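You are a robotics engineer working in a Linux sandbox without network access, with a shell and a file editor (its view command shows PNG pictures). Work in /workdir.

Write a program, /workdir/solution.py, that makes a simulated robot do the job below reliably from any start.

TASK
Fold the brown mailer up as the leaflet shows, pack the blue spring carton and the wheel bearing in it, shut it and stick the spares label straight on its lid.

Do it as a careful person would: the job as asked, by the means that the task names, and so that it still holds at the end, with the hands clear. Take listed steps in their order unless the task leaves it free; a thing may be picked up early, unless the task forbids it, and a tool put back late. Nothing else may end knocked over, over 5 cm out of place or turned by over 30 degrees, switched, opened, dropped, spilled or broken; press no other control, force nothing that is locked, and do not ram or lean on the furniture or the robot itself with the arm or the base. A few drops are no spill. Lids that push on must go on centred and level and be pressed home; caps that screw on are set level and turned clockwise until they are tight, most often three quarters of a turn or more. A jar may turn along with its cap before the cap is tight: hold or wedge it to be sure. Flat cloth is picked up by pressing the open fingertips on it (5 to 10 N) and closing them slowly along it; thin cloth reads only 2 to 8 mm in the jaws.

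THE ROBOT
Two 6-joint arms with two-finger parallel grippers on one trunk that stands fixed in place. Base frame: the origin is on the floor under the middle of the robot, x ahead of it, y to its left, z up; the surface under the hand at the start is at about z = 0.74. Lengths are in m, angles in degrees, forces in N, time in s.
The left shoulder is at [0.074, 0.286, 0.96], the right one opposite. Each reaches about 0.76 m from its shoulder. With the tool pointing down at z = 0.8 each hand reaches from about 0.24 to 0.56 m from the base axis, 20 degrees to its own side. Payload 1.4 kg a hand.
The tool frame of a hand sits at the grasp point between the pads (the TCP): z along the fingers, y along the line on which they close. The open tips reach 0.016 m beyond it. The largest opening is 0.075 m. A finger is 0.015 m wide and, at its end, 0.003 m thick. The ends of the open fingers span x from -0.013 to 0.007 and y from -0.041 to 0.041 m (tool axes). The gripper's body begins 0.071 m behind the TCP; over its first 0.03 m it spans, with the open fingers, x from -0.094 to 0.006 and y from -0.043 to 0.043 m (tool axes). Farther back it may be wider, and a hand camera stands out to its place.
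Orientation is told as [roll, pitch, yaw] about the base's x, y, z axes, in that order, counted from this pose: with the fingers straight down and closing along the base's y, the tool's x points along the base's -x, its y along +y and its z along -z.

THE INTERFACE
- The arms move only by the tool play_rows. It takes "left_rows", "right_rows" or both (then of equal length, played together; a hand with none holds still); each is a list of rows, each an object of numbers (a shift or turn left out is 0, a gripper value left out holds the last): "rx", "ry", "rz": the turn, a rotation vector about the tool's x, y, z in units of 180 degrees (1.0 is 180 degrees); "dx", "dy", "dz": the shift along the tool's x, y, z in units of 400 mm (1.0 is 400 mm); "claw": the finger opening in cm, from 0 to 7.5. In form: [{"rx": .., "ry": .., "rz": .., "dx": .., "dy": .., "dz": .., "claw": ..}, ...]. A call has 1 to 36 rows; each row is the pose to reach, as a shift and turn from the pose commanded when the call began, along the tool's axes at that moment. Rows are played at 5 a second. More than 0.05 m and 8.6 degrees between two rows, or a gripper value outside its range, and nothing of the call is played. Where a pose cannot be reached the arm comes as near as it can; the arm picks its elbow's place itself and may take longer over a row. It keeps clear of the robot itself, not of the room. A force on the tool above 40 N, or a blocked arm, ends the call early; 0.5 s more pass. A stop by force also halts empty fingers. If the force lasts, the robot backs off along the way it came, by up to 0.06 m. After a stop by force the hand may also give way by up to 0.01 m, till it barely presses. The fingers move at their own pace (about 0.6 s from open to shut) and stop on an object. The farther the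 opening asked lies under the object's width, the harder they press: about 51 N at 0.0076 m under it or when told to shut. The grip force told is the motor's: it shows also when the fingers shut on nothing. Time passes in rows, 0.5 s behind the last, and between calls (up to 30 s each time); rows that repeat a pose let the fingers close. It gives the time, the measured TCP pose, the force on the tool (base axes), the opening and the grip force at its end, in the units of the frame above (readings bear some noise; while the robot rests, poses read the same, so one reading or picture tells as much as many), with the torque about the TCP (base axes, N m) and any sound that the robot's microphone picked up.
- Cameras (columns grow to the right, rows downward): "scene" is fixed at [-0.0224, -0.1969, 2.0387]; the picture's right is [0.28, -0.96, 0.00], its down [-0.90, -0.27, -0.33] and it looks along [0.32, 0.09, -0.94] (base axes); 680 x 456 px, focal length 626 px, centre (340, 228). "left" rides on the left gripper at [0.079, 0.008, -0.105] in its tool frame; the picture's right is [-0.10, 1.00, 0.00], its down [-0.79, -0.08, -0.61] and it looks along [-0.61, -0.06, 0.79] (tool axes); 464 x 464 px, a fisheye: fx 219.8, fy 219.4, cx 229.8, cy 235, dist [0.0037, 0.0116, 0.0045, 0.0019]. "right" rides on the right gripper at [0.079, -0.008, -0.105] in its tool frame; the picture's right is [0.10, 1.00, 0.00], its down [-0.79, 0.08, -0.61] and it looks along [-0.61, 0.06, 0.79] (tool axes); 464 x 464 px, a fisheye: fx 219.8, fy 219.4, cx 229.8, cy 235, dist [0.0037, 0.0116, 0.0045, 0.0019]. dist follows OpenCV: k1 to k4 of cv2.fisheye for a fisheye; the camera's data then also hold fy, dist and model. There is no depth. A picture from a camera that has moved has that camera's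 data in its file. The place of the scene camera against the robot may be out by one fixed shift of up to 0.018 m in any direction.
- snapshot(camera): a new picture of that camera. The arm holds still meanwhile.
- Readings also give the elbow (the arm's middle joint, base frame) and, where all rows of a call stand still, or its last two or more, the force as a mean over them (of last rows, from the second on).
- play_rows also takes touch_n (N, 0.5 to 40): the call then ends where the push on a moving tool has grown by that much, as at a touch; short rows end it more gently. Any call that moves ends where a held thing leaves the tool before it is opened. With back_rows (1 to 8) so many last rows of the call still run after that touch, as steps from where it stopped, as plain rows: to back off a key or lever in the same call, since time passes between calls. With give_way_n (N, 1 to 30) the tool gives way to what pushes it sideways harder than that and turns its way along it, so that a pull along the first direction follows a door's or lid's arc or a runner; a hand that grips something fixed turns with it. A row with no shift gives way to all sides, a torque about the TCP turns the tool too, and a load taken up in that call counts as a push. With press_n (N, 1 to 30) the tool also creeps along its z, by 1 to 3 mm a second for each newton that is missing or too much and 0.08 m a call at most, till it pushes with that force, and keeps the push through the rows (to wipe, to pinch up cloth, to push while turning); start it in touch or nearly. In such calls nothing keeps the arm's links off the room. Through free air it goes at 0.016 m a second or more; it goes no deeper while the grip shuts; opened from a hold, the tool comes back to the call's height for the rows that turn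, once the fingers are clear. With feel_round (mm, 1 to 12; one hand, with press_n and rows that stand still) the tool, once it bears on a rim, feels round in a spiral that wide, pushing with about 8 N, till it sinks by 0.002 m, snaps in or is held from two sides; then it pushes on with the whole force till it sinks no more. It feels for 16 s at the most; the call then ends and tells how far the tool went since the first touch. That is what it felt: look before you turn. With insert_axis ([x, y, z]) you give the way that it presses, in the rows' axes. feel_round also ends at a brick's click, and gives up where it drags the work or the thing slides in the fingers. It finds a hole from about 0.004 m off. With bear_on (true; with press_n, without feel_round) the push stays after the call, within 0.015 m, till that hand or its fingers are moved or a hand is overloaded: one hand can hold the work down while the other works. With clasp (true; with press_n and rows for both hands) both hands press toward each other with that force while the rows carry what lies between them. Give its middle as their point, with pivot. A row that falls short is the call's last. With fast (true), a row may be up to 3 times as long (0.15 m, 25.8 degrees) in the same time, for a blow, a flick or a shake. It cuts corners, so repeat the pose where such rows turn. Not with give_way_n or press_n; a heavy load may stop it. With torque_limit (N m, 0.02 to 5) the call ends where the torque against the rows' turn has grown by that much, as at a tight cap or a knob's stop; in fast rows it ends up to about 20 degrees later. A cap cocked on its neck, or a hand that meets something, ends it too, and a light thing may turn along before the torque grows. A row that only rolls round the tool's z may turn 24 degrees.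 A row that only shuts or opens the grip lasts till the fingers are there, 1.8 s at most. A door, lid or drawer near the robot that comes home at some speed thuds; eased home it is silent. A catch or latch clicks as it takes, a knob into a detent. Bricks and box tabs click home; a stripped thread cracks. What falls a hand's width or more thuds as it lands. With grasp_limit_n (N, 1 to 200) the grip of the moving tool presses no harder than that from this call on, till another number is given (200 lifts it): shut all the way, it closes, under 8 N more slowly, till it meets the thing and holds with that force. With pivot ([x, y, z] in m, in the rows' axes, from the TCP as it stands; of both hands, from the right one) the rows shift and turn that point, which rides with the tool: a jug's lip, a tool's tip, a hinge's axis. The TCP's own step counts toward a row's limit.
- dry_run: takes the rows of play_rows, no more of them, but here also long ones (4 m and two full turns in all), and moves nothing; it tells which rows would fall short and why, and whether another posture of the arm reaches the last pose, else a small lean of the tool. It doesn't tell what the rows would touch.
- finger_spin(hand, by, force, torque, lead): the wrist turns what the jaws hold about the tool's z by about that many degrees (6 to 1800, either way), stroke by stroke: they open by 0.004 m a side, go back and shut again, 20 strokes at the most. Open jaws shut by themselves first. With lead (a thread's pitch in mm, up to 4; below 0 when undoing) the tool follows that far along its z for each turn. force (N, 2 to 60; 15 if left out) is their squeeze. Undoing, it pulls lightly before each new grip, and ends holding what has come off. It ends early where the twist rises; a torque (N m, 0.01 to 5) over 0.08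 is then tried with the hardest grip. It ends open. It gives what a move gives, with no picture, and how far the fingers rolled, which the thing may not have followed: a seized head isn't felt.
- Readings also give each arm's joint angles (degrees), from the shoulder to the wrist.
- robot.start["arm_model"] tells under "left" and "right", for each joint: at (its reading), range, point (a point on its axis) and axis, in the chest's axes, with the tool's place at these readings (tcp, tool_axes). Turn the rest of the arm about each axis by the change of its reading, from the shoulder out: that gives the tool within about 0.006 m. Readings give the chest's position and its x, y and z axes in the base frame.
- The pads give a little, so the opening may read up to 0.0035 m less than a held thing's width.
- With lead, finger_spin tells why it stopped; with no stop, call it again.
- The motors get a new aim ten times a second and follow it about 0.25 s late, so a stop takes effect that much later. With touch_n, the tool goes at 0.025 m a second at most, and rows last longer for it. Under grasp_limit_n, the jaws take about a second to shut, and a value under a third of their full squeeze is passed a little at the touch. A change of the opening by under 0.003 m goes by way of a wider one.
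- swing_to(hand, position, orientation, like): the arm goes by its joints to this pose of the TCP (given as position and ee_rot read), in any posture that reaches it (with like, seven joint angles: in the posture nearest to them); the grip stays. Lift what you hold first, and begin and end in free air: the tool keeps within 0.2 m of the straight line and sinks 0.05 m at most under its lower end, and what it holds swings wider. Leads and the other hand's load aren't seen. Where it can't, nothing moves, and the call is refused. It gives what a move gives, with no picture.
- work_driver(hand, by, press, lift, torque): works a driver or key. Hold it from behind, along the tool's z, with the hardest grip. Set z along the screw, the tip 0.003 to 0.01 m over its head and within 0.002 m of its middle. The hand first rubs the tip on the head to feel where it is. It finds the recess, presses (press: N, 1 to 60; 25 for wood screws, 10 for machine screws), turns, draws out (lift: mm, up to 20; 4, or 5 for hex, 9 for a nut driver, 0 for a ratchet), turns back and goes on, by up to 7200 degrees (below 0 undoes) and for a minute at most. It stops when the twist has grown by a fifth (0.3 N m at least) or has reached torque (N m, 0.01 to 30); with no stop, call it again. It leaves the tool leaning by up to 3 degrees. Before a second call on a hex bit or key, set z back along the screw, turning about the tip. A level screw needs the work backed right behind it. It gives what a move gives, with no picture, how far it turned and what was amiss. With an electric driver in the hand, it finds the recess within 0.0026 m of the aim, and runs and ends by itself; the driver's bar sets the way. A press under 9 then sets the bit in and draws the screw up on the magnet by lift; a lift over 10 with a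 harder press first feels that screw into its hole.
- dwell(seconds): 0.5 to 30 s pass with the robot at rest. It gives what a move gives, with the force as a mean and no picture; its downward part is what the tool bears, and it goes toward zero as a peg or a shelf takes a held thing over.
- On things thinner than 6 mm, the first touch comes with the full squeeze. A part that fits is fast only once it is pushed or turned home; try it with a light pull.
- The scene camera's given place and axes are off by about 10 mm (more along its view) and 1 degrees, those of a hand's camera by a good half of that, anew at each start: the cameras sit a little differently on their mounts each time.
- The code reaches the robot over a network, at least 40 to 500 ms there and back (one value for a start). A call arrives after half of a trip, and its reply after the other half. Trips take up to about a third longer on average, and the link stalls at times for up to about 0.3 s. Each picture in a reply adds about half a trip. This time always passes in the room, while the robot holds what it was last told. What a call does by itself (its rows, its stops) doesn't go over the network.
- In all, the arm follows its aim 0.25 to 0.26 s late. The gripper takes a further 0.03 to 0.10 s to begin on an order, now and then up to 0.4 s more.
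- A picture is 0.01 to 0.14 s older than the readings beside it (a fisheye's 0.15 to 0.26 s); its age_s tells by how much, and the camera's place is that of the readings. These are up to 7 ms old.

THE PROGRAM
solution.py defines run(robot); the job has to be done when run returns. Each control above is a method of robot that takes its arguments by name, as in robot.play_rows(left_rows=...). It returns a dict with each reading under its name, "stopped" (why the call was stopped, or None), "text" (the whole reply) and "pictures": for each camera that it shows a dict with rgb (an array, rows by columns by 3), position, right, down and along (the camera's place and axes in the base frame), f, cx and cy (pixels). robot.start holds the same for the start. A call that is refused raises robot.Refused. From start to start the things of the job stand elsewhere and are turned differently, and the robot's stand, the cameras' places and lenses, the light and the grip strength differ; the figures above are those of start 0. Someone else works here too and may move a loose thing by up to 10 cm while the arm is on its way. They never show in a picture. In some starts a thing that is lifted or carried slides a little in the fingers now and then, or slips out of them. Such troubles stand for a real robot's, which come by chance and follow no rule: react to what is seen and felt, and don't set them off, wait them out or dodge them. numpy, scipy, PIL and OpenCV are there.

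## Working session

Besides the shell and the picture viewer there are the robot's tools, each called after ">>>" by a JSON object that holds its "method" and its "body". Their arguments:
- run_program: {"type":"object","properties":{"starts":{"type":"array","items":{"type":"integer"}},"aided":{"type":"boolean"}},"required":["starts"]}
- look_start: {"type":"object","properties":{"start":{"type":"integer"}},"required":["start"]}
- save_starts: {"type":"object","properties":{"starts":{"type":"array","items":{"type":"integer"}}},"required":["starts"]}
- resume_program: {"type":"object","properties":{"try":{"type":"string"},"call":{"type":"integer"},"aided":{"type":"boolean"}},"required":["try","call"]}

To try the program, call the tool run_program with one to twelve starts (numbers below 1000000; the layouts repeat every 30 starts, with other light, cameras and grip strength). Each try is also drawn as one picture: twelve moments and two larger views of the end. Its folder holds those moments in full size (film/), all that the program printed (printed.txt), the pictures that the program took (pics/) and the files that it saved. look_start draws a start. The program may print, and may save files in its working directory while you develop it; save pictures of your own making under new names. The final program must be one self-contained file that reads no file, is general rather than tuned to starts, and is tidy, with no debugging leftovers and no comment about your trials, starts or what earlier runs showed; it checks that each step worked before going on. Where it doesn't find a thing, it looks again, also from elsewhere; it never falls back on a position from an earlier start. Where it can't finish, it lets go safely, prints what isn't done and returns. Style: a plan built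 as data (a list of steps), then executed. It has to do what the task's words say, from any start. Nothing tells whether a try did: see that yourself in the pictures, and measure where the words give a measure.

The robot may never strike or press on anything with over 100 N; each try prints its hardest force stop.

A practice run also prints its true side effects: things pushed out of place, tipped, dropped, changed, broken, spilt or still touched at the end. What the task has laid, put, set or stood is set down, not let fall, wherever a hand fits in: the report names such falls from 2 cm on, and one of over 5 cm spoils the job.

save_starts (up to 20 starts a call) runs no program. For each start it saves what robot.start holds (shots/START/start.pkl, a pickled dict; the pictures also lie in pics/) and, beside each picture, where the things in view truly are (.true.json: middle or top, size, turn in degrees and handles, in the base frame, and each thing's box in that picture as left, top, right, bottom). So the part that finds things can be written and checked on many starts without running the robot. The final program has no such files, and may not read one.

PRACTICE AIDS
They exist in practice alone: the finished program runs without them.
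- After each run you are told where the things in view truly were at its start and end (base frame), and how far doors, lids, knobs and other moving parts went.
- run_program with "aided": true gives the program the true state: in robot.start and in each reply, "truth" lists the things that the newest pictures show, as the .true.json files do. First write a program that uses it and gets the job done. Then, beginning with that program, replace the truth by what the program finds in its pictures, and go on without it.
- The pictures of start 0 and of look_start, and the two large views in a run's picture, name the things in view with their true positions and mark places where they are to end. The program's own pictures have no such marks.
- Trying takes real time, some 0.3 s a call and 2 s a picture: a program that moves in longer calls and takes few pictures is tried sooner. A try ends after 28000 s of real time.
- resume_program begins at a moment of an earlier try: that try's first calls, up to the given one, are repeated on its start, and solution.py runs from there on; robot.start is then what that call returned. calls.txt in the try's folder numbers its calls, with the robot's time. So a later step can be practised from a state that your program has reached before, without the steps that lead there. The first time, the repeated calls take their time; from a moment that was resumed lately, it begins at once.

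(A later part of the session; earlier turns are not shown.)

```bash
cd /workdir; wc -l src/*.py; ls; ls runs | tail -20
```

```text
    54 src/clear.py
   228 src/core.py
    64 src/exp.py
    54 src/flat0.py
   275 src/job.py
   132 src/lab.py
   112 src/mailer.py
   237 src/moves.py
   203 src/moves0.py
     1 src/res.py
   210 src/rig.py
    50 src/rig0.py
    94 src/sight.py
   241 src/spots.py
    46 src/tips.py
   144 src/world.py
    51 src/x0.py
    28 src/x1.py
    15 src/x10.py
    40 src/x11.py
    63 src/x12.py
    70 src/x13.py
    64 src/x14.py
    51 src/x15.py
    21 src/x16.py
    33 src/x17.py
    28 src/x2.py
    54 src/x3.py
    74 src/x4.py
    41 src/x5.py
    63 src/x6.py
    23 src/x7.py
    24 src/x8.py
    30 src/x9.py
    39 src/y1.py
     3 src/y2.py
     6 src/y3.py
  2966 total
__pycache__
env.py
fake.py
fr.py
geo.py
lg.py
mk.sh
mont.py
off.py
ov.py
pics
rs.py
runs
shots
solution.py
src
start0
sub.py
t_a.py
t_b.py
t_c.py
t_c0.py
t_cal.py
t_cal2.py
t_d.py
t_ekf.py
t_hand.py
t_kp.py
t_lay.py
t_rect.py
t_tip.py
t_ws.py
v
023_start5
024_start125
024_start155
024_start35
024_start5
024_start65
024_start95
025_start5
026_start5
027_start5
028_start5
029_start5
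030_start5
031_start5
032_start5
033_start5
034_start5
035_start5
036_start5
037_start5
```

```bash
cd /workdir; cat src/core.py src/tips.py src/mailer.py
```

```text
from collections import namedtuple
from itertools import product

import cv2
import numpy as np
from scipy.spatial import ConvexHull
from scipy.spatial.distance import cdist
from scipy.spatial.transform import Rotation

SIDES = ("left", "right")
DOWN = np.diag([-1.0, 1.0, -1.0])
UP = np.array([0.0, 0.0, 1.0])
TABLE = 0.74
TIP = 0.016


# ---------------------------------------------------------------- geometry

def unit(v):
    v = np.asarray(v, float)
    return v / np.linalg.norm(v)


def turn(axis, degrees):
    """Rotation matrix about a unit axis."""
    x, y, z = axis
    k = np.array([[0, -z, y], [z, 0, -x], [-y, x, 0]])
    a = np.radians(degrees)
    return np.eye(3) + np.sin(a) * k + (1 - np.cos(a)) * k @ k


def attitude(yaw=0.0, pitch=0.0, roll=0.0):
    """Tool axes for angles counted from the fingers-down pose."""
    return turn((0, 0, 1), yaw) @ turn((0, 1, 0), pitch) @ turn((1, 0, 0), roll) @ DOWN


def frame(rotation=None, position=(0, 0, 0)):
    t = np.eye(4)
    if rotation is not None:
        t[:3, :3] = rotation
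    t[:3, 3] = position
    return t


def inverse(t):
    return frame(t[:3, :3].T, -t[:3, :3].T @ t[:3, 3])


def carry(t, points):
    return np.asarray(points, float) @ t[:3, :3].T + t[:3, 3]


def about(axis, point, degrees):
    r = turn(axis, degrees)
    return frame(r, np.asarray(point) - r @ point)


def placed(x, y, yaw):
    return frame(turn(UP, yaw), (x, y, TABLE))


def heading(t):
    return np.degrees(np.arctan2(t[1, 0], t[0, 0]))


def cos_sin(degrees):
    return np.cos(np.radians(degrees)), np.sin(np.radians(degrees))


def steps(first, last, most):
    return np.linspace(first, last, int(np.ceil(abs(last - first) / most)) + 1)


def rotvec(rotation):
    return Rotation.from_matrix(rotation).as_rotvec()


def nudge(v):
    """Frame of a shift v[:3] and a rotation vector v[3:]."""
    return frame(Rotation.from_rotvec(v[3:6]).as_matrix(), v[:3])


def blend(a, b, share):
    w = rotvec(a[:3, :3].T @ b[:3, :3])
    return frame(a[:3, :3] @ Rotation.from_rotvec(w * share).as_matrix(),
                 a[:3, 3] + share * (b[:3, 3] - a[:3, 3]))


def apart(a, b):
    """Distance (m) and angle (degrees) between two frames."""
    return (np.linalg.norm(a[:3, 3] - b[:3, 3]),
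            np.degrees(np.linalg.norm(rotvec(a[:3, :3].T @ b[:3, :3]))))


def wrap(degrees):
    return (degrees + 180.0) % 360.0 - 180.0


# -------------------------------------------------------------- kinematics

def tool_reading(reply, side):
    roll, pitch, yaw = reply[side + "_ee_rot"]
    return frame(attitude(yaw, pitch, roll), reply[side + "_position"])


class Chain:
    """One arm's six joints, from the model that the robot gives at the start."""

    def __init__(self, start, side):
        model = start["arm_model"][side]
        keep = [i for i, a in enumerate(model["axis"]) if np.linalg.norm(a) > 0.5]
        self.keep = keep
        self.at = np.array(model["at"])[keep]
        self.limits = np.array(model["range"])[keep]
        self.axes = [unit(model["axis"][i]) for i in keep]
        chest = np.array(start["chest position"])
        self.points = [np.array(model["point"][i]) + chest for i in keep]
        u, _, v = np.linalg.svd(np.array(model["tool_axes"]).T)
        self.tool = frame(u @ v, np.array(model["tcp"]) + chest)
        wrist = self.points[5] + self.axes[5] * ((self.points[4] - self.points[5]) @ self.axes[5])
        self.wrist = carry(inverse(self.tool), wrist)
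        out = unit((wrist - self.points[0]) * (1, 1, 0))
        plane = np.array([((p - self.points[0]) @ out, p[2]) for p in (*self.points[1:4], wrist)])
        self.shoulder, self.lengths = plane[0], np.linalg.norm(np.diff(plane, axis=0), axis=1)
        self.zero = self.angles(self.tool)
        self.senses = np.sign(wrap(self.angles(self.forward(self.at + 2.0)) - self.zero))

    def links(self, q):
        t, out = np.eye(4), []
        for axis, point, angle in zip(self.axes, self.points, q - self.at):
            t = t @ about(axis, point, angle)
            out.append(t)
        return out

    def forward(self, q):
        return self.links(q)[-1] @ self.tool

    def jacobian(self, q):
        links = self.links(q)
        tool = links[-1] @ self.tool
        axes = np.array([t[:3, :3] @ a for t, a in zip(links, self.axes)])
        points = np.array([carry(t, p) for t, p in zip(links, self.points)])
        return tool, np.hstack([np.cross(axes, tool[:3, 3] - points), axes]).T

    def weight_torque(self, q):
        """The torque of the arm's own weight about each joint (N m)."""
        links = self.links(q)
        points = np.array([carry(t, p) for t, p in zip(links, self.points)])
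        axes = np.array([t[:3, :3] @ a for t, a in zip(links, self.axes)])
        centres = np.array([points[0], *(points[1:4] + points[2:5]) / 2, points[5],
                            carry(links[-1] @ self.tool, (-0.04, 0, -0.085))])
        masses = np.array([0.0, 1.47, 0.98, 0.47, 0.4, 0.55])
        moments = np.cumsum((centres * masses[:, None])[::-1], 0)[::-1]
        levers = moments - points * np.cumsum(masses[::-1])[::-1, None]
        return -9.81 * (levers[:, 1] * axes[:, 0] - levers[:, 0] * axes[:, 1])

    def angles(self, tool):
        """The six angles that make up a posture, each from a zero of its own (degrees)."""
        wrist = carry(tool, self.wrist)
        bearing = np.arctan2(*(wrist - self.points[0])[1::-1])
        out = np.array([np.cos(bearing), np.sin(bearing), 0.0])
        across, fingers = np.cross(UP, out), tool[:3, 2]
        dip = np.arctan2(-fingers[2], fingers @ out)
        upper, fore, last = self.lengths
        reach = (wrist - self.points[0]) @ out - self.shoulder[0] - last * np.cos(dip)
        rise = wrist[2] - self.shoulder[1] + last * np.sin(dip)
        bend = np.arccos(np.clip((reach ** 2 + rise ** 2 - upper ** 2 - fore ** 2) / (2 * upper * fore), -1, 1))
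        lift = -np.arctan2(rise, reach) - np.arctan2(fore * np.sin(bend), upper + fore * np.cos(bend))
        swivel = np.sin(dip) * out + np.cos(dip) * UP
        roll = np.arctan2(swivel @ tool[:3, 1], -swivel @ tool[:3, 0])
        return np.degrees([bearing, lift, bend, dip - lift - bend, np.arcsin(fingers @ across), roll])

    def solve(self, goal):
        """Joint angles for a pose of the tool, whether or not the joints go that far."""
        return self.at + self.senses * wrap(self.angles(goal) - self.zero)

    def slack(self, q):
        """By how many degrees each joint keeps off its nearer end."""
        return np.minimum(q - self.limits[:, 0], self.limits[:, 1] - q)

    def spare(self, q):
        """How much farther the arm would reach if its elbow were straight (m)."""
        bend = self.zero[2] + self.senses[2] * (q[2] - self.at[2])
        return self.lengths[:2].sum() * (1 - np.cos(np.radians(bend) / 2))


# ----------------------------------------------------------------- cameras

class View:
    """A picture with its lens and its place."""

    def __init__(self, data):
        self.rgb = np.asarray(data["rgb"])
        u, _, v = np.linalg.svd(np.array([data["right"], data["down"], data["along"]], float).T)
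        self.pose = frame(u @ v, data["position"])
        self.f = np.array([data["f"], data.get("fy", data["f"])], float)
        self.centre = np.array([data["cx"], data["cy"]], float)
        self.dist = np.array(data["dist"], float) if "dist" in data else None

    def bend(self, angle):
        k, a = self.dist, angle * angle
        return angle * (1 + a * (k[0] + a * (k[1] + a * (k[2] + a * k[3]))))

    def pixels(self, local):
        """Pixels of points given in the camera's own frame."""
        if self.dist is None:
            return local[..., :2] / np.maximum(local[..., 2:], 1e-6) * self.f + self.centre
        r = np.linalg.norm(local[..., :2], axis=-1, keepdims=True) + 1e-12
        return local[..., :2] / r * self.bend(np.arctan2(r, local[..., 2:])) * self.f + self.centre

    def project(self, points):
        return self.pixels(carry(inverse(self.pose), points))

    def rays(self, pixels):
        """Unit rays, in the camera's own frame."""
        xy = (np.asarray(pixels, float) - self.centre) / self.f
        r = np.linalg.norm(xy, axis=-1, keepdims=True) + 1e-12
        if self.dist is None:
            angle = np.arctan(r)
        else:
            angle = np.minimum(r, 1.6)
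            for _ in range(8):
                angle -= 0.8 * (self.bend(angle) - np.minimum(r, 1.6))
        return np.concatenate([xy / r * np.sin(angle), np.cos(angle)], -1)

    def onto(self, pixels, height):
        rays = self.rays(pixels) @ self.pose[:3, :3].T
        return self.pose[:3, 3] + rays * ((height - self.pose[2, 3]) / rays[..., 2:])


# Outlines of the two open fingertips in the left hand's picture, in pixels from each tip's end.
TIP_OUTLINES = ([(5.0, 30.0), (4.8, 14.0), (1.8, 0.6), (-1.8, 0.0), (-18.8, 28.0)],
                [(19.5, 27.5), (1.8, 0.0), (-1.9, 0.7), (-2.3, 16.0), (-0.8, 30.0)])
TIP_CORNER = np.array([0.0059, 0.0392, 0.016])


def sample(image, pixels):
    return cv2.remap(image, pixels[..., 0].astype("f4"), pixels[..., 1].astype("f4"),
                     cv2.INTER_LINEAR, borderMode=cv2.BORDER_REPLICATE)


def find_tip(shade, outline, guess):
    """Pixel of a dark fingertip's end near the guess, and how well its outline stands out."""
    points, normals = [], []
    for a, b in zip(outline[:-1], outline[1:]):
        length = np.linalg.norm(b - a)
        count = int(length) if length > 5 else 14
        points += [a + (b - a) * (k + 0.5) / count for k in range(count)]
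        normals += [np.array([a[1] - b[1], b[0] - a[0]]) / length] * count
    points, normals = np.array(points), np.array(normals)
    normals *= np.sign(((points - [0, 20]) * normals).sum(1).mean())
    best = np.asarray(guess, float)
    for reach, step in ((26, 1.0), (1.5, 0.15)):
        ticks = np.arange(-reach, reach + step / 2, step)
        shifts = best + np.stack(np.meshgrid(ticks, ticks), -1).reshape(-1, 2)
        at = shifts[:, None] + points
        inner, outer = sample(shade, at - 0.8 * normals), sample(shade, at + 0.8 * normals)
        score = (np.clip(outer - inner, -0.2, None) / (outer + inner + 10)).mean(1) if step == 1 else (outer - inner).mean(1)
        if step == 1:
            quality = score.max()
        best = shifts[score.argmax()]
    return best, quality


def find_tips(view, mount, side):
    """Pixels of the two open fingertips; the first is the one on the tool's -y."""
    shade = cv2.GaussianBlur(view.rgb[..., :2].astype("f4").mean(-1), (0, 0), 0.6)
    outlines = [np.array(o) for o in TIP_OUTLINES]
    if side == "right":
        outlines = [o * [-1, 1] for o in outlines[::-1]]
    corners = np.array([TIP_CORNER * [1, -1, 1], TIP_CORNER])
    guesses = view.pixels(carry(inverse(mount), corners))
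    found = [find_tip(shade, o, g) for o, g in zip(outlines, guesses)]
    return np.array([f[0] for f in found]), min(f[1] for f in found), corners


# -------------------------------------------------------------- the mailer

CARD = 0.003


def both_halves(half):
    return half + [(-x, y) for x, y in half[::-1]]


def die_line():
    """Each panel of the blank: parent, a point on its crease, the way it runs, outline (mm).

    The mailer's own frame: x to its right, y toward its lid, z up from under its floor.
    """
    panels = {
        "floor": (None, (0, 0), (0, 1), both_halves([(93.3, -56.5), (93.3, 56.5)])),
        "front wall": ("floor", (0, -56.5), (0, -1), both_halves(
            [(3, -106.5), (8, -110.5), (10, -115.5), (90, -115.5), (90, -56.5)])),
        "back wall": ("floor", (0, 56.5), (0, 1), both_halves([(90, 56.5), (90, 115.7)])),
        "lid": ("back wall", (0, 115.7), (0, 1), both_halves([(82, 115.7), (82, 225)])),
        "tuck flap": ("lid", (0, 225), (0, 1), both_halves([(77, 225), (77, 260), (72, 273), (60, 279)])),
    }
    ear = [(90, 60), (139, 61), (142, 64), (142, 99), (118, 111.5), (90, 113)]
    inner = [(159.2, 53.4), (217, 52), (217, 41), (221.5, 40), (221.5, 20), (217, 19)]
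    sides = {
        "front ear": ("front wall", (90, -85), [(x, -y) for x, y in ear]),
        "back ear": ("back wall", (90, 85), ear),
        "outer wall": ("floor", (93.3, 0), [(93.3, -58), (152.4, -58), (152.4, 58), (93.3, 58)]),
        "wall top": ("outer wall", (152.4, 0), [(152.4, -53.5), (159.2, -53.4), (159.2, 53.4), (152.4, 53.5)]),
        "inner wall": ("wall top", (159.2, 0), inner + [(x, -y) for x, y in inner[::-1]]),
        "lid wing": ("lid", (82, 170), [(82, 118), (100, 126), (118, 143), (132, 168), (132, 203), (82, 219)]),
    }
    for side, sign in (("left", -1), ("right", 1)):
        for name, (parent, (x, y), outline) in sides.items():
            parent = f"{side} {parent}" if parent in sides else parent
            panels[f"{side} {name}"] = (parent, (sign * x, y), (sign, 0), [(sign * a, b) for a, b in outline])
    return panels


class Blank:
    """The mailer as panels on creases, with points along the panels' edges."""

    def __init__(self):
        panels = die_line()
        self.names = list(panels)
        self.index = {name: k for k, name in enumerate(self.names)}
        self.parents = [self.index.get(p[0]) for p in panels.values()]
        self.pivots = np.array([(*p[1], 1.5) for p in panels.values()]) / 1000
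        self.runs = np.array([(*p[2], 0.0) for p in panels.values()])
        self.axes = np.cross(self.runs, UP)
        self.outlines = [np.array(p[3], float) / 1000 for p in panels.values()]
        self.moved_by = np.eye(len(panels), dtype=bool)
        for k, parent in enumerate(self.parents):
            if parent is not None:
                self.moved_by[k] |= self.moved_by[parent]
        self.chart = np.full((1201, 1201), -1, np.int32)
        for k, outline in enumerate(self.outlines):
            cv2.fillPoly(self.chart, [np.round(outline * 2000 + 600).astype(np.int32)], k)
        hulls = [ConvexHull(outline).equations for outline in self.outlines]
        self.hulls = np.array([np.resize(hull, (max(map(len, hulls)), 3)) for hull in hulls])
        edges = [(k, *e) for k, outline in enumerate(self.outlines) for e in self.along(outline)]
        self.owner = np.array([e[0] for e in edges])
        self.points = np.array([e[1] for e in edges])
        self.normals = np.array([e[2] for e in edges])
        self.neighbour = self.panel_at(self.points + 0.0008 * self.normals)

    @staticmethod
    def along(outline, step=0.005):
        after = np.roll(outline, -1, 0)
        sense = np.sign((outline[:, 0] * after[:, 1] - outline[:, 1] * after[:, 0]).sum())
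        for a, b in zip(outline, after):
            count = int(np.linalg.norm(b - a) / step)
            way = unit(b - a)
            for k in range(count if count > 1 else 0):
                yield (*(a + (b - a) * (k + 0.5) / count), 0.0), (sense * way[1], -sense * way[0], 0.0)

    def panel_at(self, flat):
        cell = np.clip(np.round(flat[..., :2] * 2000 + 600), 0, 1200).astype(int)
        return self.chart[cell[..., 1], cell[..., 0]]

    def frames(self, pose, folds):
        """For each panel, the frame that takes its place in the flat blank to where it is."""
        out = [pose]
        for k in range(1, len(self.names)):
            out.append(out[self.parents[k]] @ about(self.axes[k], self.pivots[k], folds[k]))
        return np.array(out)

    def rim(self, frames):
        owners = frames[self.owner]
        return np.einsum("nij,nj->ni", owners[:, :3, :3], self.points) + owners[:, :3, 3]

    def distances(self, frames, points):
        """For each panel, how far the points are from it."""
        local = (points - frames[:, None, :3, 3]) @ frames[:, :3, :3]
        beside = (local[..., :2] @ self.hulls[..., :2].transpose(0, 2, 1) + self.hulls[:, None, :, 2]).max(-1)
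        return np.hypot(np.maximum(beside, 0), np.maximum(np.abs(local[..., 2] - CARD / 2) - CARD / 2, 0))

    def hits(self, frames, eye, rays):
        """The first panel that each ray meets (-1 for none), and how far off."""
        first, depth = np.full(len(rays), -1), np.full(len(rays), np.inf)
        for k, panel in enumerate(frames):
            origin, ways = carry(inverse(panel), eye), rays @ panel[:3, :3]
            for level in (0.0, CARD / 2, CARD):
                t = (level - origin[2]) / (ways[:, 2] + 1e-12)
                met = (t > 0) & (t < depth) & (self.panel_at(origin + ways * t[:, None]) == k)
                first[met], depth[met] = k, t[met]
        return first, depth


BLANK = Blank()
```

```bash
cd /workdir; cat src/world.py src/sight.py src/clear.py
```

```text
# --------------------------------------------------- what is known, and how well

STIFFNESS = np.array([80.0, 80.0, 80.0, 10.0, 10.0, 10.0])
OFFSET, SAG, BASE, MOUNT, DRIFT = slice(0, 6), slice(6, 12), slice(12, 18), slice(18, 24), slice(24, 30)
ARM_SPREAD = np.r_[[2.0] * 6, 0.01, 0.05, 0.1, 0.3, 0.4, 0.01, [0.002] * 3, [0.004] * 3,
                   [0.004] * 3, [0.008] * 3, [0.0008] * 3, [0.004] * 3]
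ARM_SAG = np.array([0.0, 0.0, 0.0, 0.4, 0.0, 0.0])
PART = {"left": np.arange(0, 30), "right": np.arange(30, 60), "scene": np.arange(60, 66),
        "box": np.arange(66, 72), "folds": np.arange(72, 72 + len(BLANK.names))}


def twist(before, after):
    """The small motion from one frame to another, as shift and turn about the origin."""
    spin = after[:3, :3] @ before[:3, :3].T - np.eye(3)
    w = np.array([spin[2, 1] - spin[1, 2], spin[0, 2] - spin[2, 0], spin[1, 0] - spin[0, 1]]) / 2
    return np.r_[after[:3, 3] - before[:3, 3] - np.cross(w, before[:3, 3]), w]


class World:
    """One Kalman filter over the arms' errors, the cameras' places and the mailer's shape."""

    def __init__(self, start):
        self.chains = {s: Chain(start, s) for s in SIDES}
        self.mounts = {s: inverse(tool_reading(start, s)) @ View(start["pictures"][s]).pose for s in SIDES}
        self.last_seen = {s: self.chains[s].at.copy() for s in SIDES}
        spread = np.r_[ARM_SPREAD, ARM_SPREAD, [0.012] * 3, [0.02] * 3, [1e-4] * 6, [0.1] * len(BLANK.names)]
        self.x = np.zeros(len(spread))
        self.cov = np.diag(spread ** 2)
        for side in SIDES:
            self.x[PART[side][SAG]] = ARM_SAG

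    def box(self, x=None):
        v = (self.x if x is None else x)[PART["box"]]
        return frame(turn(UP, v[5]) @ turn((0, 1, 0), v[4]) @ turn((1, 0, 0), v[3]), v[:3] + TABLE * UP)

    def panels(self, x=None):
        return BLANK.frames(self.box(x), (self.x if x is None else x)[PART["folds"]])

    def supposing(self, box, folds):
        angles = [folds.get(name, angle) for name, angle in zip(BLANK.names, self.x[PART["folds"]])]
        return BLANK.frames(self.box() if box is None else box, angles)

    def fold(self, name):
        return self.x[PART["folds"][BLANK.index[name]]]

    def forget(self, entries, values, spreads):
        self.x[entries] = values
        self.cov[entries, :] = self.cov[:, entries] = 0.0
        self.cov[entries, entries] = np.square(spreads)

    def put_box(self, x, y, yaw, shift=0.005, spin=2.0):
        self.forget(PART["box"], (x, y, 0, 0, 0, yaw), (shift, shift, 0.0007, 0.3, 0.3, spin))

    def loosen_box(self, shift, spin):
        """Allow for the mailer having slid by about so much."""
        entries = PART["box"][[0, 1, 5]]
        self.cov[entries, entries] += np.square((shift, shift, spin))

    def put_fold(self, name, angle, spread):
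        self.forget(PART["folds"][[BLANK.index[name]]], angle, spread)

    def joint_error(self, side, q, v):
        return v[OFFSET] + v[SAG] * self.chains[side].weight_torque(q)

    def nearness(self, side, q):
        return 0.9 * np.exp(-np.square(q - self.last_seen[side]).sum() / (2 * 25.0 ** 2))

    def true_tool(self, side, q, x=None, fresh=False):
        """Where the tool truly is at these joint readings."""
        v = (self.x if x is None else x)[PART[side]]
        drift = v[DRIFT] * (1.0 if fresh else self.nearness(side, q))
        return nudge(v[BASE]) @ self.chains[side].forward(q + self.joint_error(side, q, v)) @ nudge(drift)

    def readings_for(self, side, goal):
        """Joint readings at which the tool truly is at the goal."""
        chain, v = self.chains[side], self.x[PART[side]]
        goal = inverse(nudge(v[BASE])) @ goal
        q = chain.solve(goal) - v[OFFSET]
        exact = chain.solve(goal @ inverse(nudge(v[DRIFT] * self.nearness(side, q))))
        return exact - self.joint_error(side, exact - self.joint_error(side, q, v), v)

    def mount(self, side, x):
        v = x[PART[side]][MOUNT]
        return frame(None, v[:3]) @ self.mounts[side] @ nudge(np.r_[0, 0, 0, v[3:]])

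    def camera(self, shot, x=None):
        x = self.x if x is None else x
        if shot.camera == "scene":
            return shot.given @ nudge(x[PART["scene"]])
        return self.true_tool(shot.camera, shot.joints, x, True) @ self.mount(shot.camera, x)

    def arrive(self, shot):
        """Let the part of an arm's error that belongs to one posture fade with the way since."""
        if shot.camera in SIDES:
            keep, entries = self.nearness(shot.camera, shot.joints), PART[shot.camera][DRIFT]
            self.x[entries] *= keep
            self.cov[entries, :] *= keep
            self.cov[:, entries] *= keep
            self.cov[entries, entries] += (1 - keep ** 2) * ARM_SPREAD[DRIFT] ** 2
            self.last_seen[shot.camera] = shot.joints

    def twists(self, shot, x):
        """For each panel, how it moves against the camera with each entry of the state."""
        out = np.zeros((len(BLANK.names), 6, len(x)))
        camera, box, panels = self.camera(shot, x), self.box(x), self.panels(x)
        for k in np.r_[PART[shot.camera], PART["box"]]:
            y = x.copy()
            y[k] += 1e-5
            moved = twist(box, self.box(y)) if k in PART["box"] else -twist(camera, self.camera(shot, y))
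            out[:, :, k] = moved / 1e-5
        for k in range(1, len(panels)):
            axis = panels[k][:3, :3] @ BLANK.axes[k] * np.radians(1)
            out[BLANK.moved_by[:, k], :, PART["folds"][k]] = np.r_[
                np.cross(carry(panels[k], BLANK.pivots[k]), axis), axis]
        return out

    def posterior(self, jac, weights):
        return np.linalg.solve(np.eye(len(self.x)) + self.cov @ (jac.T * weights) @ jac, self.cov)

    def absorb(self, x, cov):
        self.x, self.cov = x, (cov + cov.T) / 2

    def see_fingertips(self, shot):
        """Fix a hand camera's place on its mount from the open fingertips in its picture."""
        side = shot.camera
        found, quality, corners = find_tips(shot, self.mount(side, self.x), side)
        if quality < 0.1:
            return False

        def expected(x):
            return shot.pixels(carry(inverse(self.mount(side, x)), corners)).ravel()

        x = self.x.copy()
        for _ in range(3):
            jac = np.zeros((4, len(x)))
            for k in PART[side][MOUNT]:
                jac[:, k] = (expected(x + 1e-5 * np.eye(len(x))[k]) - expected(x)) / 1e-5
            weights = np.full(4, 0.3 ** -2)
            cov = self.posterior(jac, weights)
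            x = self.x + cov @ (jac.T * weights) @ (found.ravel() - expected(x) + jac @ (x - self.x))
        self.absorb(x, cov)
        return True


# ------------------------------------------------- following the mailer's edges

class Shot(View):
    """A picture, with what the edge search needs of it."""

    def __init__(self, data, camera, world):
        super().__init__(data)
        self.camera, self.given = camera, self.pose
        if camera in SIDES:
            self.joints = world.chains[camera].solve(self.given @ inverse(world.mounts[camera]))
        smooth = cv2.GaussianBlur(self.rgb.astype("f4"), (0, 0), 0.7)
        self.light, self.blue = smooth.mean(-1), smooth[..., 2].copy()
        self.warmth = np.log((smooth[..., 0] + 6) / (smooth[..., 2] + 6))

    def inside(self, pixels, margin=6):
        height, width = self.light.shape
        ok = (pixels > margin).all(-1) & (pixels < np.array([width, height]) - margin).all(-1)
        return ok & (np.linalg.norm(pixels - self.centre, axis=-1) < 228 if self.dist is not None else True)


class Edges:
    """The edges of the mailer that a picture should show, for one guess of the state."""

    def __init__(self, world, shot, x):
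        panels, camera = world.panels(x), world.camera(shot, x)
        eye, owners = camera[:3, 3], panels[BLANK.owner]
        axes = owners[:, :3, :3]
        local_eye = np.einsum("nji,nj->ni", axes, eye - owners[:, :3, 3])
        cut_seen = ((local_eye - BLANK.points) * BLANK.normals).sum(1) > 0
        level = np.where((local_eye[:, 2] > CARD / 2) != cut_seen, CARD, 0.0)
        points = np.einsum("nij,nj->ni", axes, BLANK.points + level[:, None] * UP) + owners[:, :3, 3]
        ways = np.einsum("nij,nj->ni", axes, np.cross(UP, BLANK.normals))
        into = np.einsum("nij,nj->ni", axes, -0.002 * BLANK.normals + (CARD / 2 - level[:, None]) * UP)
        to_camera = inverse(camera)
        pixels = shot.pixels(carry(to_camera, points))
        slopes = np.stack([(shot.pixels(carry(to_camera, points + 1e-5 * e)) - pixels) / 1e-5 for e in np.eye(3)], -1)
        along = np.einsum("nij,nj->ni", slopes, ways)
        across = np.c_[along[:, 1], -along[:, 0]] / (np.linalg.norm(along, axis=1, keepdims=True) + 1e-9)
        across *= -np.sign((across * np.einsum("nij,nj->ni", slopes, into)).sum(1))[:, None]

        def behind(offset):
            return BLANK.hits(panels, eye, shot.rays(pixels + offset * across) @ camera[:3, :3].T)

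        distance = np.linalg.norm(points - eye, axis=1)
        (own, own_depth), (near, near_depth), (far, _) = behind(-1.2), behind(1.5), behind(5.0)
        keep = shot.inside(pixels) & (carry(to_camera, points)[:, 2] > 0) & (np.linalg.norm(along, axis=1) > 120)
        keep &= (own == BLANK.owner) & (near != BLANK.owner) & (near_depth > distance - 0.002)
        keep &= (near < 0) & (far < 0)
        self.index, self.owner = np.flatnonzero(keep), BLANK.owner[keep]
        self.pixels, self.across, self.open = pixels[keep], across[keep], near[keep] < 0
        pull = np.einsum("ni,nij->nj", across, slopes)[keep]
        self.wrench = np.c_[pull, np.cross(points[keep], pull)]

    def jacobian(self, twists):
        return np.einsum("ni,nij->nj", self.wrench, twists[self.owner])

    def search(self, shot, reach):
        """How far across each edge the picture has it (pixels), and whether it was found."""
        ticks = np.arange(-np.ceil(reach.max()) - 3, np.ceil(reach.max()) + 3.01, 0.5)
        at = self.pixels[:, None] + self.across[:, None] * ticks[:, None]
        blue, warmth, light = sample(shot.blue, at), sample(shot.warmth, at), sample(shot.light, at)
        step = blue[:, 8:-4] - blue[:, 4:-8]
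        ticks = ticks[6:-6]
        score = step * (warmth[:, :-12] - warmth[:, 12:] > 0.15) * (light[:, 12:] > light[:, :-12])
        score *= (light[:, :-12] > 0.2 * light[:, 12:]) * (np.abs(ticks) <= reach[:, None])
        best = np.clip((score * np.exp(-0.5 * (ticks / reach[:, None]) ** 2)).argmax(1), 1, len(ticks) - 2)
        rows = np.arange(len(best))
        before, peak, after = (step[rows, best + k] for k in (-1, 0, 1))
        found = (score[rows, best] > 10) & (peak >= np.maximum(before, after) - 1)
        return ticks[best] + 0.5 * np.clip(0.5 * (before - after) / (before - 2 * peak + after - 1e-6), -1, 1), found


def follow_edges(world, shot, x=None):
    """Fit the state to a picture; gives the state, its covariance, the edges and which of them fit."""
    x = world.x.copy() if x is None else x.copy()
    twists, limit = world.twists(shot, x), 30.0
    for _ in range(7):
        edges = Edges(world, shot, x)
        if len(edges.owner) < 8:
            return world.x, world.cov, edges, np.zeros(len(edges.owner), bool)
        jac = edges.jacobian(twists)
        doubt = np.sqrt(np.maximum(np.einsum("ni,ni->n", jac @ world.cov, jac), 0))
        reach = np.clip(2.5 * doubt + 2, 2.5, limit)
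        offsets, found = edges.search(shot, reach)
        target, change = offsets + jac @ (x - world.x), x - world.x
        for scale in (1.0, 0.5, 0.25, 0.15, 0.15):
            weights = found / (1 + ((target - jac @ change) / np.maximum(0.7, scale * reach)) ** 2) / 1.5 ** 2
            cov = world.posterior(jac, weights)
            change = cov @ (jac.T * weights) @ target
        x, limit = world.x + change, max(3.0, min(limit, reach.max()) * 0.6)
    edges.miss = target - jac @ change
    return x, cov, edges, found & (np.abs(edges.miss) < 1.2)


# ------------------------------------------------------------ room for the arms

def hand_balls():
    """Balls that fill a shut hand (x, y, z, radius), and the finger that each rides on (or 0)."""
    balls = []
    for finger in (-1, 1):
        for z in (14, 6, -4, -16, -30, -44, -57):
            radius = 1.5 + 0.125 * (16 - z)
            for x in np.linspace(6 - radius, radius - 2 - 0.77 * (16 - z), 2 if z > -10 else 3):
                balls.append((x, finger * radius, z, radius, finger))
        balls.append((-84, finger * 10, -64, 10, finger))
    balls += [(x, y, -80, 12, 0) for x in (-82, -56, -31, -6) for y in (-45, -15, 15, 45)]
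    balls += [(-44, 0, -115, 31, 0), (-44, 0, -142, 31, 0), (-44, 0, -168, 38, 0)]
    balls += [(15, 0, -130, 8, 0), (40, 0, -123, 8, 0), (62, 0, -117, 8, 0), (86, 0, -112, 22, 0)]
    balls = np.array(balls, float)
    return balls[:, :3] / 1000, balls[:, 3] / 1000, balls[:, 4]


HAND_CENTRES, HAND_RADII, HAND_FINGER = hand_balls()
ARM_RADII = np.array([0.036, 0.036, 0.042, 0.036, 0.036, 0.042, 0.048, 0.055])
RADII = np.r_[HAND_RADII, ARM_RADII]
WIDE_RADII = np.r_[HAND_RADII + 0.011, ARM_RADII + (0.011, 0.011, 0.014, 0.018, 0.02, 0.02, 0.016, 0.011)]
IS_FINGER = np.r_[HAND_FINGER != 0, np.zeros(len(ARM_RADII), bool)]


def arm_balls(chain, q, tool, gap):
    """Centres of the balls that fill a hand and its forearm."""
    links = chain.links(q)
    elbow, knuckle = carry(links[2], chain.points[2]), carry(links[3], chain.points[3])
    wrist = carry(tool, chain.wrist)
    outward = np.cross(links[3][:3, :3] @ chain.axes[3] * chain.senses[3], wrist - knuckle) / chain.lengths[2]
    arm = [wrist - 0.05 * outward, (wrist + knuckle) / 2 - 0.04 * outward, *np.linspace(knuckle, elbow, 6)]
    hand = carry(tool, HAND_CENTRES + np.outer(HAND_FINGER, (0, gap / 2, 0)))
    return np.vstack([hand, arm])


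class Block:
    """A box-shaped thing in the room."""

    def __init__(self, name, pose, size):
        self.name, self.pose, self.size = name, pose, np.asarray(size, float)

    def distance(self, points):
        out = np.abs((points - self.pose[:3, 3]) @ self.pose[:3, :3]) - self.size / 2
        return np.linalg.norm(np.maximum(out, 0), axis=-1) + np.minimum(out.max(-1), 0)


def trunk_distance(points):
    return np.minimum(BEAM.distance(points), points[:, 0] - 0.09)


BEAM = Block("beam", frame(None, (0.0, 0.0, 0.565)), (0.316, 1.6, 0.6))
```

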